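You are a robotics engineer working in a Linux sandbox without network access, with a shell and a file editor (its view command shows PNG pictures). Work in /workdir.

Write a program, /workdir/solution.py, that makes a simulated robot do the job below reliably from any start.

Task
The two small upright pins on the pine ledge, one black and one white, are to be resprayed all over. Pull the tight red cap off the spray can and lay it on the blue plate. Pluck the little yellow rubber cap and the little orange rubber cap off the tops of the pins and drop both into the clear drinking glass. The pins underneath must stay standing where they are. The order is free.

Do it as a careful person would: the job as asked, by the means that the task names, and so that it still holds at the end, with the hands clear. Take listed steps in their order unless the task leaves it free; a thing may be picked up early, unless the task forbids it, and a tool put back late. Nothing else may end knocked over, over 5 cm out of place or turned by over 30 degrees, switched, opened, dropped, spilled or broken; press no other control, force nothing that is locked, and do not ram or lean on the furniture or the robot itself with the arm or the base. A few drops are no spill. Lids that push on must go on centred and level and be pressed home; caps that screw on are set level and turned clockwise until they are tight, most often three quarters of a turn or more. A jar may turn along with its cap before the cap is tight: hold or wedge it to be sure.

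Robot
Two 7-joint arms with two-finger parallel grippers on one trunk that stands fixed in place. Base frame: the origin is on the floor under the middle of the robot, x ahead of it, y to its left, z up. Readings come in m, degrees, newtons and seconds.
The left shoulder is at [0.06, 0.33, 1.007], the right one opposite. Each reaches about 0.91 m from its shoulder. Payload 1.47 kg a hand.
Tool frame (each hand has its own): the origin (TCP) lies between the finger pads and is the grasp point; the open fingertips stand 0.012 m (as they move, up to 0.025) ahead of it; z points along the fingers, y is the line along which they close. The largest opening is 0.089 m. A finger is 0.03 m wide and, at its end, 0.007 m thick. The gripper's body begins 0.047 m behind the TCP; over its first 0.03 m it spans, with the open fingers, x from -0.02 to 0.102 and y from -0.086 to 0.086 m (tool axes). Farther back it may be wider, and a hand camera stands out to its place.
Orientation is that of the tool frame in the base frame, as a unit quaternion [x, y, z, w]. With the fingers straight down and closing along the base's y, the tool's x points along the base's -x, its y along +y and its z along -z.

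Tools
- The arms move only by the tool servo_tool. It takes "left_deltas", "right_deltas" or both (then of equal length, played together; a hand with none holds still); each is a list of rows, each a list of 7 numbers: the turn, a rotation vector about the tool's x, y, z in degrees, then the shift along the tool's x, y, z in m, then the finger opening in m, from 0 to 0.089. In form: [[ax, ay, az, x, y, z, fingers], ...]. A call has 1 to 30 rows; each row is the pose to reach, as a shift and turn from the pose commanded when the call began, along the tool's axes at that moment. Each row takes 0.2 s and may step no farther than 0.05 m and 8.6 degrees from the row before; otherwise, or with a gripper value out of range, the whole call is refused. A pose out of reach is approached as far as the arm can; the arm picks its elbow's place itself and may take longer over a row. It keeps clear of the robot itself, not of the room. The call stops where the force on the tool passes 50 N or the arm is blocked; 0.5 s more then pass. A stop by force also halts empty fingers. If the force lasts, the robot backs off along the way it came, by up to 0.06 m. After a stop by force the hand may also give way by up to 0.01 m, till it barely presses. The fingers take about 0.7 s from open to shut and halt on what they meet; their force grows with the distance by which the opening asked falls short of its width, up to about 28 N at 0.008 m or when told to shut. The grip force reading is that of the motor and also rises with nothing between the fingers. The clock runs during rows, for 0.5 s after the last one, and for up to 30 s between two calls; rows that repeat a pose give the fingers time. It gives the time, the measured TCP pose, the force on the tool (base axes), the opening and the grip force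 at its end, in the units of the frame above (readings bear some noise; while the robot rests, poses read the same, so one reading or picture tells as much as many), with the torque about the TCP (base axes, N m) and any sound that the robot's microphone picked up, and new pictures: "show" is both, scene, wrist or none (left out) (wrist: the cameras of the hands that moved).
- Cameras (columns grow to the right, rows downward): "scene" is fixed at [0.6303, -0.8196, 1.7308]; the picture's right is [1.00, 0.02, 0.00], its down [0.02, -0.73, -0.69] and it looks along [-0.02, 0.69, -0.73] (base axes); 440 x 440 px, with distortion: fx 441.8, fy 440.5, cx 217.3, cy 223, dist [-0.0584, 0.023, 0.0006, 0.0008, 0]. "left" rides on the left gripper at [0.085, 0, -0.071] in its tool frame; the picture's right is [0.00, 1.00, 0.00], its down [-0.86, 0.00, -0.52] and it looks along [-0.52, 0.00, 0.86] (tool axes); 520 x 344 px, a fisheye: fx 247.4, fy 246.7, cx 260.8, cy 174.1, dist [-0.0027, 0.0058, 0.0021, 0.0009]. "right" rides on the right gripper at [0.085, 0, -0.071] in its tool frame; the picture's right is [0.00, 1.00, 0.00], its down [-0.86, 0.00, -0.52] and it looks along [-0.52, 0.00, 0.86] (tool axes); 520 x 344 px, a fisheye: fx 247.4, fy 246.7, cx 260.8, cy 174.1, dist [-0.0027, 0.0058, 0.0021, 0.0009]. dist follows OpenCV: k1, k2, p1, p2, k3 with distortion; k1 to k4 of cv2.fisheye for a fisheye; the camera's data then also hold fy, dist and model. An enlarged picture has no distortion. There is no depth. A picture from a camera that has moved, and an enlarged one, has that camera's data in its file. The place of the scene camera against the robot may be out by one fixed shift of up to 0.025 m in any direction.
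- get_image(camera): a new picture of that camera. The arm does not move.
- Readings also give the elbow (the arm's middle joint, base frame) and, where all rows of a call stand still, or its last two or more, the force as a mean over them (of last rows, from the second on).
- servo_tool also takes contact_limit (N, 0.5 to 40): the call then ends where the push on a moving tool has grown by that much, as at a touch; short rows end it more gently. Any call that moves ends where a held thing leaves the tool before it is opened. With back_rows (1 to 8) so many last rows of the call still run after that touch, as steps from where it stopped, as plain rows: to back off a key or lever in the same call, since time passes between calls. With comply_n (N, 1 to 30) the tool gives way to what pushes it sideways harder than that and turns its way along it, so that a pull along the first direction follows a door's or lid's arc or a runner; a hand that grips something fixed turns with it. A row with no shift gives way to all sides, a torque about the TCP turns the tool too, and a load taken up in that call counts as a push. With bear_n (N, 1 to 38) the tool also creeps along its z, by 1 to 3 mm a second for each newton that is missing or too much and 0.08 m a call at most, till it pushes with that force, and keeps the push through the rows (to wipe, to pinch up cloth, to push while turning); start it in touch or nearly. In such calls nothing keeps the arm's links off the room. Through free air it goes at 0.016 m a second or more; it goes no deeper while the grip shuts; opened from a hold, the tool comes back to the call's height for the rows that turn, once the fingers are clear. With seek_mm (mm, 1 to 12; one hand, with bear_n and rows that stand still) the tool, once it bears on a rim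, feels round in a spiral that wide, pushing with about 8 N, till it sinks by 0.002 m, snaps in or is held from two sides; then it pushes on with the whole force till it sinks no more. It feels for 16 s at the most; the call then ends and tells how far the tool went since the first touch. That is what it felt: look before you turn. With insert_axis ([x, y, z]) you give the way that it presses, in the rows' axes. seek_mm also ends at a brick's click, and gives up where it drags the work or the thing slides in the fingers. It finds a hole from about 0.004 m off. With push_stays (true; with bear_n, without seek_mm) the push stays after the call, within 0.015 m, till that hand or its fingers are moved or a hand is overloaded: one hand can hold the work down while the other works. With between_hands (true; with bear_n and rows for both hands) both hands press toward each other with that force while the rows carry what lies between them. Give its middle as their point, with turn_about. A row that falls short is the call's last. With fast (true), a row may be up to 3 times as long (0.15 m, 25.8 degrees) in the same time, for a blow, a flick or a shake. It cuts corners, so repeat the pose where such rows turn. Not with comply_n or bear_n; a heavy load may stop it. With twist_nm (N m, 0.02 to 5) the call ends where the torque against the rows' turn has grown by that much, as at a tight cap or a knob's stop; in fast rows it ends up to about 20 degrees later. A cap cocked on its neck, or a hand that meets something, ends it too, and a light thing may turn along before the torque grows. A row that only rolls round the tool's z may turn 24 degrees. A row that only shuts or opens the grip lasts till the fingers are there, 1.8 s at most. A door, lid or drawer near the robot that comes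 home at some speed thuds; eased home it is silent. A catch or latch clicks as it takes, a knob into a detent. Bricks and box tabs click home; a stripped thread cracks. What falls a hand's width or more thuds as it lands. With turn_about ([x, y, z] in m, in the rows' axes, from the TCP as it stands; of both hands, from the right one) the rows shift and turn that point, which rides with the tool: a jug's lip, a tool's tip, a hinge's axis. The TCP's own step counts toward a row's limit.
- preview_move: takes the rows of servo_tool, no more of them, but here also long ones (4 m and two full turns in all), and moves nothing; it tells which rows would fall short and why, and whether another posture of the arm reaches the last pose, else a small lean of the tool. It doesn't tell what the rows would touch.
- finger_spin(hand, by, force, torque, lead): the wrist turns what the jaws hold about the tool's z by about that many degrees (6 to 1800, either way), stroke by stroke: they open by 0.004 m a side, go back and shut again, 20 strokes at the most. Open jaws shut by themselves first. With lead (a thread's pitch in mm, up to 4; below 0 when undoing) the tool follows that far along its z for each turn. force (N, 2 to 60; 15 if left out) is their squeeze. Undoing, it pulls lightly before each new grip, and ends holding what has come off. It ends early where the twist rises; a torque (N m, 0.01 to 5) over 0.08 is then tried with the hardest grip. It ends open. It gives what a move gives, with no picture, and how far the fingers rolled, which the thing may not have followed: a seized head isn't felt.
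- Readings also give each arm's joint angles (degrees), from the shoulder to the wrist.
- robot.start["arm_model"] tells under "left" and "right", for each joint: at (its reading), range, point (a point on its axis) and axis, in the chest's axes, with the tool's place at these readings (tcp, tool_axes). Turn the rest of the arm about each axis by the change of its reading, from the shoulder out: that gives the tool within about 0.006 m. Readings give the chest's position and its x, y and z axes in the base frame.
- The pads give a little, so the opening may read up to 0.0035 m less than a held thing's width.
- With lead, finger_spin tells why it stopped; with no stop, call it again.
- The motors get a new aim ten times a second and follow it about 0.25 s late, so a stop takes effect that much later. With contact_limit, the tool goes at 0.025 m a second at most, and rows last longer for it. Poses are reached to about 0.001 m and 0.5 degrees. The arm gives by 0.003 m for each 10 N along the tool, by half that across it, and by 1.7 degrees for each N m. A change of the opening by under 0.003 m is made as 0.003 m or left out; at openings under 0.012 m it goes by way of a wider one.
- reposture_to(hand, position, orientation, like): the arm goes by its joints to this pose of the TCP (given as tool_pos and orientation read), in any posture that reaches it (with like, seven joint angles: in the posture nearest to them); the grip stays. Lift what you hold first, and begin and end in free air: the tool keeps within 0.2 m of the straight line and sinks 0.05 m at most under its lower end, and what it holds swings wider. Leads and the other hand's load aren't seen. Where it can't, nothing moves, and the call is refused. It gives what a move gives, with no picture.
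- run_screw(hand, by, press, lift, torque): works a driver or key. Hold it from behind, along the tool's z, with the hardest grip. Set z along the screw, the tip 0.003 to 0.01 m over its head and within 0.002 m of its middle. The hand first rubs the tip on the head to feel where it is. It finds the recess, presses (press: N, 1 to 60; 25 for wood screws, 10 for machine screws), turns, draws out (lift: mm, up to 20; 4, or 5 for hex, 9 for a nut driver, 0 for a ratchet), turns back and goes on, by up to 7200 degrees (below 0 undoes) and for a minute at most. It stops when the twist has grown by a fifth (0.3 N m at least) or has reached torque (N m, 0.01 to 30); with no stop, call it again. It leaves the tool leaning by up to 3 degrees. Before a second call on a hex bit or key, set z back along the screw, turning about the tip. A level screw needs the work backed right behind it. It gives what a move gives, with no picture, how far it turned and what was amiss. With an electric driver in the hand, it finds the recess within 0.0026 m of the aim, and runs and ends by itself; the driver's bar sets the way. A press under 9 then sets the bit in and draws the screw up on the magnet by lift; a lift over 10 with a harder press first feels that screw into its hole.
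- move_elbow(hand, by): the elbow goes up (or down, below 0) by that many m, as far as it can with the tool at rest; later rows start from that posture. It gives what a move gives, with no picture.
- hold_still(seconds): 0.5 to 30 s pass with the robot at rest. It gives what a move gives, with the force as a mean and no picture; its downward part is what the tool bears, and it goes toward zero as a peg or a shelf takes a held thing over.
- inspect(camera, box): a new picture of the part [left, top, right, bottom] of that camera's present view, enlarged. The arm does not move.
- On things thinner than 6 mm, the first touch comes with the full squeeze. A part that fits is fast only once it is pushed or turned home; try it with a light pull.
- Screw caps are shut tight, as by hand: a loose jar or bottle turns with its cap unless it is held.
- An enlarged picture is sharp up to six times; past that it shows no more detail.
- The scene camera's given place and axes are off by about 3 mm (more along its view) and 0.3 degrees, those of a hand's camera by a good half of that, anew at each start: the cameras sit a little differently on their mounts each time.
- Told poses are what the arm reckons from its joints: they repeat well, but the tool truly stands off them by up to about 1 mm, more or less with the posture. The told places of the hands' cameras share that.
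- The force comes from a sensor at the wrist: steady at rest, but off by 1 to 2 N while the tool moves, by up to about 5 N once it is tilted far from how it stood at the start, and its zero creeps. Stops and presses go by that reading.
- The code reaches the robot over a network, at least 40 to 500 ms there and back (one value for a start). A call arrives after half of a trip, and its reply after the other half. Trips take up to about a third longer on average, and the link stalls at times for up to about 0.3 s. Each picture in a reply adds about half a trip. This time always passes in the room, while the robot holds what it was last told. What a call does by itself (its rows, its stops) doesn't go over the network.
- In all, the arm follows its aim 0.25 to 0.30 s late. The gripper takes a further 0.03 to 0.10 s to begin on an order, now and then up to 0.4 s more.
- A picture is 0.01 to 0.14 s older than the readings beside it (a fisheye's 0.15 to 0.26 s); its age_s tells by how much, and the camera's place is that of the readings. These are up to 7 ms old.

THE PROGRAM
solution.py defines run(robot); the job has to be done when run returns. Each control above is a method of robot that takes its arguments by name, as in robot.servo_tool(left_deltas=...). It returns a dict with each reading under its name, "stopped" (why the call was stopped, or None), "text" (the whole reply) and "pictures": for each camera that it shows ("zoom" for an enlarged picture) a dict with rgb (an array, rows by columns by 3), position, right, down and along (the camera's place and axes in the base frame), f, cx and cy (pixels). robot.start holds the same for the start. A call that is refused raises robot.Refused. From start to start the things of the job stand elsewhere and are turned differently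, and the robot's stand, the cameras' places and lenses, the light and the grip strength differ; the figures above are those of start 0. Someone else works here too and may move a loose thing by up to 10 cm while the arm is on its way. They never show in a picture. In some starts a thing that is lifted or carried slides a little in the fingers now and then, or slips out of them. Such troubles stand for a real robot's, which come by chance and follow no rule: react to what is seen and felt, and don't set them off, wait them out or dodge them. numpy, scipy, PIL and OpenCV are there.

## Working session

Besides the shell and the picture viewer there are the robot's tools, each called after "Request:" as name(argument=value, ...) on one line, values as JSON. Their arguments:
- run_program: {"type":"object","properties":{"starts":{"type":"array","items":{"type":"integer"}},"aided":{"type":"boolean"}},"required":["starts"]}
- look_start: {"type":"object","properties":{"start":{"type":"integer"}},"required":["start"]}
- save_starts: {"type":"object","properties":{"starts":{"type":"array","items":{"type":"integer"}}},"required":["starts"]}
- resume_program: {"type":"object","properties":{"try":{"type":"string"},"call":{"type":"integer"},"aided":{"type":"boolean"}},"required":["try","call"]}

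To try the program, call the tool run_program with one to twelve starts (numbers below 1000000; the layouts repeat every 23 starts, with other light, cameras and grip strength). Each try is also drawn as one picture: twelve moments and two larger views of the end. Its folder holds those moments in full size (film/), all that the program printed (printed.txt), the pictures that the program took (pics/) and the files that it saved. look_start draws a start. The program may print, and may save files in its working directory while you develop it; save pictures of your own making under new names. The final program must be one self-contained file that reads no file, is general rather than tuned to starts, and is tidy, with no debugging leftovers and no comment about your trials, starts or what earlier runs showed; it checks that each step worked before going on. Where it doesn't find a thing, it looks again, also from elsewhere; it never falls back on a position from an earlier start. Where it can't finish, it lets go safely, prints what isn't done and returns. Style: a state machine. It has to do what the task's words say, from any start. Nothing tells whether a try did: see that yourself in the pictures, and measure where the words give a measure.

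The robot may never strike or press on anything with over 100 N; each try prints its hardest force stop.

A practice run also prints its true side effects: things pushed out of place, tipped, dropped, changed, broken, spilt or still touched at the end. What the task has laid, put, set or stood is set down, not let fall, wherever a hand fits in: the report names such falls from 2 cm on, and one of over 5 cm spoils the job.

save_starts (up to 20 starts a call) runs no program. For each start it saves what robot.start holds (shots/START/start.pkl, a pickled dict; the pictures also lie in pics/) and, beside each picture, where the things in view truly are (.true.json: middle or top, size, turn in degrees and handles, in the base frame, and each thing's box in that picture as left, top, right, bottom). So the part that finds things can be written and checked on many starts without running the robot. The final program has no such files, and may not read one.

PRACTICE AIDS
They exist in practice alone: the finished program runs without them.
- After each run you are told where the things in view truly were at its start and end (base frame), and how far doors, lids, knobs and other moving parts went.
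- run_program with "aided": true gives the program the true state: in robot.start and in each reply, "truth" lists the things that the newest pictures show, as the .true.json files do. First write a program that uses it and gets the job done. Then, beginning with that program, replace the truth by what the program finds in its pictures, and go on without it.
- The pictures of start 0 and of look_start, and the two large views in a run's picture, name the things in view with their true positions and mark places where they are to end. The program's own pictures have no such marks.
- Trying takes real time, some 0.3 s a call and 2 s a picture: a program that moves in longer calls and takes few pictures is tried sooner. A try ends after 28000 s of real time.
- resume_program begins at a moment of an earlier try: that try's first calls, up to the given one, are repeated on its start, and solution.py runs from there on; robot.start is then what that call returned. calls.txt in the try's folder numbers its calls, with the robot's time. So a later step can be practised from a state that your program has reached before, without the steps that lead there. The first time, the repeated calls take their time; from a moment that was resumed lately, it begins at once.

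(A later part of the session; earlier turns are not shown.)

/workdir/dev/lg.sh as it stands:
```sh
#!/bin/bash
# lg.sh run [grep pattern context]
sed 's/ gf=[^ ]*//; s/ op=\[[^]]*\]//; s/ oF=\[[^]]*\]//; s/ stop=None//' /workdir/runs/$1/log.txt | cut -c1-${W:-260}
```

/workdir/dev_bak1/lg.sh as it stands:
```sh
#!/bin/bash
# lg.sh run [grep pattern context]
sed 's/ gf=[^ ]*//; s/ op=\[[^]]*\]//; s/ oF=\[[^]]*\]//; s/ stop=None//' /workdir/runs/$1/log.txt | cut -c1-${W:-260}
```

Request:
run_program(starts=[107,108,109], aided=true)

```text
start 107: the program ran to its end; ended at 377 s after 267 calls; force stops 0; side effects: touch up can tipped; touch up can was pushed out of place; picture: runs/012_start107/film.png
truly, at the start (base frame, m): spray can middle [0.901, 0.013, 0.974], turned 29.0 degrees; side plate middle [0.751, -0.382, 0.895], turned -91.0 degrees; masking cap middle [0.67, -0.146, 0.925], turned -180.0 degrees; tumbler middle [0.872, -0.193, 0.931], turned -118.0 degrees; masking cap middle [0.67, -0.226, 0.925], turned -180.0 degrees; plunger pin middle [0.67, -0.146, 0.9], turned -180.0 degrees; plunger pin middle [0.67, -0.226, 0.9], turned -180.0 degrees; fixings tub middle [0.695, 0.109, 0.935], turned -90.0 degrees; fixings tub middle [0.698, 0.234, 0.935], turned -90.0 degrees
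truly, at the end (base frame, m): spray can middle [0.634, -0.004, 0.918], turned 91.0 degrees; side plate middle [0.751, -0.382, 0.895], turned -91.0 degrees; masking cap middle [0.889, -0.193, 0.907], turned -121.0 degrees; tumbler middle [0.872, -0.193, 0.931], turned -118.0 degrees; plunger pin middle [0.67, -0.144, 0.9], turned -180.0 degrees; plunger pin middle [0.67, -0.224, 0.9], turned -180.0 degrees; fixings tub middle [0.698, 0.234, 0.935], turned -90.0 degrees; lid middle [0.55, -0.005, 0.917], turned 91.0 degrees; fixings tub middle [0.697, 0.359, 0.935], turned -91.0 degrees; fixings tub middle [0.695, 0.109, 0.935], turned -90.0 degrees; fixings tub middle [0.691, 0.484, 0.935], turned -90.0 degrees
truly, parts that move: spline reel turns from 0 (shut) to 360 (open) degrees: 0 at the start, 0 to 0 on the way, 0 at the end
lid: the left hand did not arrive (stopped in row 8 (left hand): the held thing left the tool; the commanded pose is now the measured one)
lid: the can is not to be seen
lid: the can is not to be seen
lid: the can is not to be seen
lid: the can is not to be seen
lid: the can is not to be seen
can: the can is not to be seen
can: the can is not to be seen
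can: the can is not to be seen
can: the can is not to be seen
can: the can is not to be seen
can: the can is not to be seen
can: the can is not to be seen
Not done: the red cap is not seen on the plate; the can is not seen standing in its place.

start 108: the program ran to its end; ended at 324 s after 189 calls; force stops 0; side effects: none; picture: runs/012_start108/film.png
truly, at the start (base frame, m): spray can middle [0.718, 0.021, 0.974], turned -130.0 degrees; side plate middle [0.813, -0.376, 0.895], turned -128.0 degrees; masking cap middle [0.72, -0.114, 0.925], turned 180.0 degrees; tumbler middle [0.827, -0.143, 0.931], turned 17.0 degrees; masking cap middle [0.72, -0.194, 0.925], turned 180.0 degrees; plunger pin middle [0.72, -0.114, 0.9], turned 180.0 degrees; plunger pin middle [0.72, -0.194, 0.9], turned 180.0 degrees; lid middle [0.718, 0.021, 1.058], turned -130.0 degrees
truly, at the end (base frame, m): spray can middle [0.716, 0.022, 0.974], turned -126.0 degrees; side plate middle [0.813, -0.376, 0.895], turned -128.0 degrees; masking cap middle [0.844, -0.131, 0.907], turned 71.0 degrees; tumbler middle [0.827, -0.143, 0.931], turned 17.0 degrees; plunger pin middle [0.72, -0.114, 0.9], turned 180.0 degrees; plunger pin middle [0.72, -0.194, 0.9], turned -180.0 degrees; fixings tub middle [0.748, 0.266, 0.935], turned -90.0 degrees; fixings tub middle [0.745, 0.141, 0.935], turned -90.0 degrees; fixings tub middle [0.747, 0.391, 0.935], turned -91.0 degrees
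yellow cap: the glass is not to be seen
orange cap: the glass is not to be seen
lid: the red cap does not come off
Done.

start 109: the program ran to its end; ended at 246 s after 131 calls; force stops 0; side effects: none; picture: runs/012_start109/film.png
truly, at the start (base frame, m): spray can middle [0.58, 0.179, 0.974], turned -74.0 degrees; side plate middle [0.613, -0.158, 0.895], turned 101.0 degrees; masking cap middle [0.57, 0.108, 0.925], turned 180.0 degrees; tumbler middle [0.788, -0.146, 0.931], turned 177.0 degrees; masking cap middle [0.57, 0.028, 0.925], turned 180.0 degrees; plunger pin middle [0.57, 0.108, 0.9], turned 180.0 degrees; plunger pin middle [0.57, 0.028, 0.9], turned 180.0 degrees; lid middle [0.58, 0.179, 1.058], turned -74.0 degrees
truly, at the end (base frame, m): spray can middle [0.583, 0.182, 0.974], turned -71.0 degrees; side plate middle [0.613, -0.158, 0.895], turned 101.0 degrees; tumbler middle [0.788, -0.146, 0.931], turned 177.0 degrees; plunger pin middle [0.57, 0.108, 0.9], turned -180.0 degrees; plunger pin middle [0.57, 0.028, 0.9], turned 180.0 degrees; fixings tub middle [0.595, 0.363, 0.935], turned -90.0 degrees; lid middle [0.613, -0.157, 0.917], turned -157.0 degrees; fixings tub middle [0.598, 0.488, 0.935], turned -90.0 degrees
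truly, parts that move: spline reel turns from 0 (shut) to 360 (open) degrees: 0 at the start, 0 to 0 on the way, 0 at the end
lid: the red cap does not come off
Done.
```

```bash
cd /workdir; W=230 dev/lg.sh 012_start107 | head -110
```

```text
== wake task=ledge t=0 #0
  #1 t=6.5 right n=29 p=[ 0.4507 -0.2704  1.2706] F=[-0.2, 0.0, -0.2] gap=0.0888 q=[33, -2, -23, 67, -1, 115, -1]
  #2 t=7.5 right n=1 p=[ 0.4504 -0.2704  1.2705] F=[-0.2, 0.1, -0.3] gap=0.0888 q=[33, -2, -23, 67, -1, 115, -1]
  #3 t=10.3 reposture_to right q=[-36, 18, 67, 50, -19, 121, 9] elbow=[0.1779, -0.357, 1.279]
  #4 t=12.0 move_elbow right q=[-34, 41, 115, 46, -59, 136, 27] elbow=[0.232, -0.389, 1.2419]
  #5 t=15.0 right n=11 p=[ 0.4599 -0.2203  1.2302] F=[-0.2, 0.4, -0.2] gap=0.0888 q=[-73, 76, 150, 132, -86, 93, 59]
  #6 t=21.6 left n=29 p=[0.4497 0.2703 1.2696] F=[-0.1, -0.1, 0.0] gap=0.0888 q=[10, -2, -1, 67, 0, 115, -1]
  #7 t=22.5 left n=1 p=[0.4498 0.2703 1.2696] F=[0.1, -0.1, -0.2] gap=0.0888 q=[10, -2, -1, 67, 0, 115, -1]
  #8 t=24.9 reposture_to left q=[-37, 17, 67, 51, -19, 120, 9] elbow=[0.175, 0.3569, 1.2799]
  #9 t=26.6 move_elbow left q=[-34, 41, 114, 46, -58, 136, 27] elbow=[0.231, 0.389, 1.243]
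  #10 t=29.7 left n=11 p=[0.4592 0.2401 1.23  ] F=[-0.6, -0.2, -0.3] gap=0.0888 q=[-73, 87, 150, 132, -83, 90, 42]
== measure_ledge task=ledge t=30 #10
== survey task=ledge t=30 #12
   see#13 right can: [0.9056 0.0173] err=[4.6 4.3] s=[0.95]
   see#13 right plate: [ 0.753  -0.3799] err=[2.  2.1] s=[0.94]
   see#14 right glass: [ 0.8757 -0.1913] err=[3.7 1.7] s=[0.28, 0.99]
   see#15 right yellow cap: [ 0.6713 -0.144 ] err=[1.3 2. ] z=0.925/0.925 s=[0.8, 0.92, 0.65]
   see#16 right orange cap: [ 0.6717 -0.224 ] err=[1.7 2. ] z=0.925/0.925 s=[0.9, 1.0, 0.66]
== choose task=survey t=30 #16
== pluck_cap task=yellow cap t=30 #16
  #17 t=34.8 right n=2 p=[ 0.4602 -0.2201  1.23  ] F=[-0.2, 0.8, -0.5] gap=0.0444 q=[-73, 76, 150, 132, -86, 93, 59]
  #19 t=38.4 right n=13 p=[ 0.5982 -0.1663  0.9856] F=[-0.1, 0.4, -0.1] gap=0.0444 q=[-66, 89, 107, 135, -118, 71, 56]
   glance#20 plate: [ 0.753  -0.3821] err=[ 2.  -0.1] s=[0.78]
   see#20 right yellow cap: [ 0.6717 -0.1447] err=[1.7 1.3] z=0.925/0.925 s=[0.67]
  #21 t=42.0 right n=6 p=[ 0.6377 -0.1544  0.9521] F=[-0.2, 0.4, 0.0] gap=0.0444 q=[-60, 90, 101, 128, -123, 68, 56]
   glance#22 plate: [ 0.7531 -0.3824] err=[ 2.1 -0.4] s=[0.56]
   see#22 right yellow cap: [ 0.6703 -0.1443] err=[0.3 1.7] z=0.925/0.925 s=[0.58]
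  #23 t=44.9 right n=4 p=[ 0.663  -0.1468  0.9279] F=[-0.2, 0.1, -0.3] gap=0.0444 q=[-57, 91, 97, 123, -127, 65, 56]
   at yellow cap: right [ 0.663  -0.1468  0.9279 16.829  39.8933]
  #24 t=47.1 right n=2 p=[ 0.663  -0.1468  0.928 ] F=[-0.3, 0.1, -0.3] gap=0.022 q=[-57, 91, 97, 123, -127, 65, 56]
  #25 t=49.5 right n=8 p=[ 0.6635 -0.1472  0.9583] F=[-0.2, 0.4, -0.5] gap=0.022 q=[-56, 90, 101, 122, -123, 67, 54]
== drop_cap task=yellow cap t=50 #25
  #27 t=54.0 right n=15 p=[ 0.8102 -0.2014  1.0252] F=[-0.6, 0.6, -0.7] gap=0.022 q=[-47, 95, 100, 97, -151, 47, 59]
   glance#28 can: [0.9044 0.0138] err=[3.4 0.8] s=[0.66]
   see#28 right glass: [ 0.8753 -0.1933] err=[ 3.3 -0.3] s=[0.42]
  #29 t=56.4 right n=6 p=[ 0.8673 -0.1952  1.0091] F=[-0.4, 0.4, -0.4] gap=0.022 q=[-37, 96, 100, 79, -151, 40, 54]
  #30 t=57.8 right n=2 p=[ 0.8672 -0.1952  1.0091] F=[-0.5, 0.6, -0.4] gap=0.0436 q=[-37, 96, 100, 79, -151, 40, 54]
== survey task=yellow cap t=58 #30
  #31 t=59.8 right n=6 p=[ 0.8102 -0.2053  1.0248] F=[-0.5, 0.7, -0.3] gap=0.0436 q=[-48, 96, 101, 97, -151, 47, 58]
  #33 t=64.4 right n=18 p=[ 0.4589 -0.2217  1.2311] F=[-0.1, 0.5, -0.5] gap=0.0436 q=[-73, 76, 150, 132, -86, 94, 59]
  #34 t=65.5 right n=2 p=[ 0.458  -0.22    1.2296] F=[-0.6, 0.3, -0.3] gap=0.0436 q=[-73, 76, 150, 132, -86, 94, 59]
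   see#35 right can: [0.9051 0.0169] err=[4.1 3.9] s=[0.95]
   see#35 right plate: [ 0.7533 -0.3797] err=[2.3 2.3] s=[0.93]
   see#36 right glass: [ 0.8753 -0.1917] err=[3.3 1.3] s=[0.29, 0.98]
   see#37 right yellow cap: in glass s=[0.46, 0.49]
   see#38 right orange cap: [ 0.6717 -0.2243] err=[1.7 1.7] z=0.925/0.925 s=[0.91, 1.0]
== choose task=survey t=66 #38
== pluck_cap task=orange cap t=66 #38
  #40 t=71.9 right n=13 p=[ 0.595  -0.2364  0.9857] F=[-0.2, 0.3, 0.1] gap=0.0436 q=[-75, 93, 109, 139, -118, 74, 55]
   glance#41 plate: [ 0.7534 -0.3827] err=[ 2.4 -0.7] s=[0.79]
   see#41 right orange cap: [ 0.6723 -0.225 ] err=[2.3 1. ] z=0.925/0.925 s=[0.9]
  #42 t=75.5 right n=6 p=[ 0.6385 -0.2306  0.9518] F=[-0.3, 0.3, -0.2] gap=0.0436 q=[-70, 93, 102, 131, -124, 70, 55]
   glance#43 plate: [ 0.753 -0.383] err=[ 2. -1.] s=[0.64]
   see#43 right orange cap: [ 0.6723 -0.225 ] err=[2.3 1. ] z=0.925/0.925 s=[0.84]
  #44 t=78.5 right n=4 p=[ 0.6642 -0.2267  0.928 ] F=[-0.2, 0.3, -0.4] gap=0.0436 q=[-66, 94, 99, 126, -128, 69, 55]
   at orange cap: right [ 0.6642 -0.2267  0.928   9.6037 40.1844]
  #45 t=80.0 right n=2 p=[ 0.6641 -0.2266  0.928 ] F=[-0.3, 0.1, -0.3] gap=0.022 q=[-66, 94, 99, 126, -128, 69, 55]
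  #46 t=82.4 right n=8 p=[ 0.6642 -0.2265  0.9583] F=[-0.3, 0.1, -0.4] gap=0.022 q=[-66, 92, 103, 126, -124, 70, 54]
== drop_cap task=orange cap t=82 #46
  #48 t=86.9 right n=15 p=[ 0.8174 -0.2016  1.0453] F=[-0.4, 0.3, -0.7] gap=0.0216 q=[-41, 88, 107, 88, -125, 61, 42]
   glance#49 can: [0.9033 0.0124] err=[ 2.3 -0.6] s=[0.75]
   see#49 right glass: [ 0.874 -0.193] err=[2. 0.] s=[0.54]
  #50 t=89.4 right n=6 p=[ 0.8653 -0.1948  1.0112] F=[-0.4, 0.3, -0.6] gap=0.0216 q=[-32, 90, 105, 74, -126, 56, 38]
  #51 t=90.8 right n=2 p=[ 0.8652 -0.1948  1.0113] F=[-0.4, 0.6, -0.5] gap=0.0436 q=[-32, 90, 105, 74, -126, 56, 38]
     TEXT heard: thud
== survey task=orange cap t=91 #51
  #52 t=92.7 right n=6 p=[ 0.8154 -0.2035  1.0437] F=[-0.3, 0.3, -0.4] gap=0.0436 q=[-41, 88, 107, 89, -125, 62, 42]
  #54 t=97.4 right n=18 p=[ 0.4588 -0.2178  1.2313] F=[-0.5, 0.6, -0.2] gap=0.0436 q=[-70, 77, 150, 132, -88, 97, 59]
  #55 t=98.5 right n=2 p=[ 0.458  -0.2199  1.2305] F=[-0.5, 0.3, -0.1] gap=0.0436 q=[-70, 78, 150, 132, -88, 97, 60]
   see#56 right can: [0.9051 0.0167] err=[4.1 3.7] s=[0.95]
   see#56 right plate: [ 0.7531 -0.3799] err=[2.1 2.1] s=[0.94]
   see#57 right glass: [ 0.8753 -0.192 ] err=[3.3 1. ] s=[0.3, 0.99]
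   see#58 right orange cap: in glass s=[0.89, 0.92]
== choose task=survey t=98 #58
== carry_can task=lid t=98 #58
  #60 t=107.0 left n=19 p=[0.8159 0.0328 1.0519] F=[-0.6, 0.4, -0.5] gap=0.0888 q=[-20, 84, 101, 78, -137, 60, 57]
   glance#61 glass: [ 0.8723 -0.199 ] err=[ 0.3 -6. ] s=[0.48]
   see#61 left can: [0.9011 0.0102] err=[ 0.1 -2.8] s=[0.79]
  #62 t=110.5 left n=6 p=[0.8604 0.0178 1.0286] F=[-0.8, 0.2, -1.0] gap=0.0888 q=[-10, 87, 100, 60, -138, 53, 52]
   see#63 left can: [0.9011 0.0109] err=[ 0.1 -2.1] s=[0.67]
  #64 t=113.4 left n=4 p=[0.8914 0.0135 1.0117] F=[-0.6, 0.0, -0.6] gap=0.0888 q=[1, 88, 101, 40, -136, 46, 44]
   at can: left [  0.8914   0.0135   1.0117 -10.3853  25.868 ]
  #65 t=115.0 left n=2 p=[0.8914 0.0135 1.012 ] F=[-0.6, 1.2, -0.3] gap=0.0656 q=[1, 88, 100, 40, -136, 46, 44]
  #66 t=117.0 left n=6 p=[0.8909 0.0133 1.0259] F=[-0.9, -0.1, -4.5] gap=0.0656 q=[2, 86, 101, 39, -135, 46, 43]
  #68 t=120.2 left n=20 p=[ 0.795  -0.0153  1.0292] F=[-0.6, 0.5, 0.0] gap=0.0656 q=[-16, 84, 98, 79, -142, 63, 63] stop=stopped in row 8 (left hand): the held thing left the tool; the commanded pose is now the measured one
!! lid: the left hand did not arrive (stopped in row 8 (left hand): the held thing left the tool; the commanded pose is now the measured one)
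== recover task=lid t=120 #68
  #69 t=121.5 left n=29 p=[ 0.7953 -0.0149  1.0292] F=[-0.3, 0.9, -0.2] gap=0.0656 q=[-16, 84, 98, 79, -142, 63, 63] stop=stopped in row 3 (left hand): the force on the tool changed by as much as was asked; the commanded pose now 
  #70 t=123.2 left n=2 p=[ 0.7953 -0.0149  1.0291] F=[-0.8, -0.1, -0.8] gap=0.0888 q=[-16, 84, 98, 79, -141, 63, 64]
== survey task=lid t=123 #70
  #71 t=125.8 left n=9 p=[ 0.7152 -0.0004  1.0692] F=[-0.5, 0.2, -0.7] gap=0.0888 q=[-27, 79, 102, 100, -137, 73, 70]
  #73 t=130.2 left n=17 p=[0.4592 0.241  1.23  ] F=[-0.6, 0.0, -0.5] gap=0.0888 q=[-71, 89, 151, 133, -84, 91, 42]
   MOVED spray can [0.901 0.013 0.974] -> [ 0.867 -0.014  0.974]
   see#74 right can: [ 0.8716 -0.0107] err=[4.6 3.3] s=[0.94]
   see#74 right plate: [ 0.7531 -0.3799] err=[2.1 2.1] s=[0.94]
   see#75 right glass: [ 0.8753 -0.192 ] err=[3.3 1. ] s=[0.27, 0.99]
== choose task=survey t=130 #75
== carry_can task=lid t=130 #75
  #77 t=137.4 left n=19 p=[ 0.7805 -0.0067  1.0509] F=[-0.9, -0.2, -1.0] gap=0.0888 q=[-15, 79, 98, 81, -139, 72, 70]
   MOVED lid [0.901 0.013 1.058] -> [ 0.867 -0.014  1.058]
   glance#78 glass: [ 0.8737 -0.1977] err=[ 1.7 -4.7] s=[0.59]
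   see#78 left can: [ 0.8676 -0.0164] err=[ 0.6 -2.4] s=[0.77]
  #79 t=140.9 left n=6 p=[ 0.8257 -0.0132  1.0274] F=[-0.7, 0.1, -0.9] gap=0.0888 q=[-8, 83, 96, 66, -142, 65, 66]
   glance#80 glass: [ 0.8727 -0.1983] err=[ 0.7 -5.3] s=[0.59]
   see#80 left can: [ 0.8676 -0.0169] err=[ 0.6 -2.9] s=[0.68]
  #81 t=143.7 left n=4 p=[ 0.8578 -0.017   1.0127] F=[-0.6, 0.1, -1.2] gap=0.0888 q=[0, 84, 95, 51, -141, 58, 61]
   at can: left [ 0.8578 -0.017   1.0127 -3.1452 25.9876]
  #82 t=145.4 left n=2 p=[ 0.858  -0.0165  1.0132] F=[-0.4, 1.7, -0.2] gap=0.066 q=[0, 84, 95, 51, -141, 58, 61]
  #83 t=147.5 left n=6 p=[ 0.8578 -0.0167  1.0264] F=[-0.8, 0.3, -5.2] gap=0.066 q=[0, 83, 95, 50, -140, 58, 60]
  #85 t=151.7 left n=16 p=[ 0.6489 -0.0495  1.027 ] F=[-0.7, 0.1, -0.7] gap=0.0636 q=[-20, 77, 99, 106, -138, 88, 84]
```

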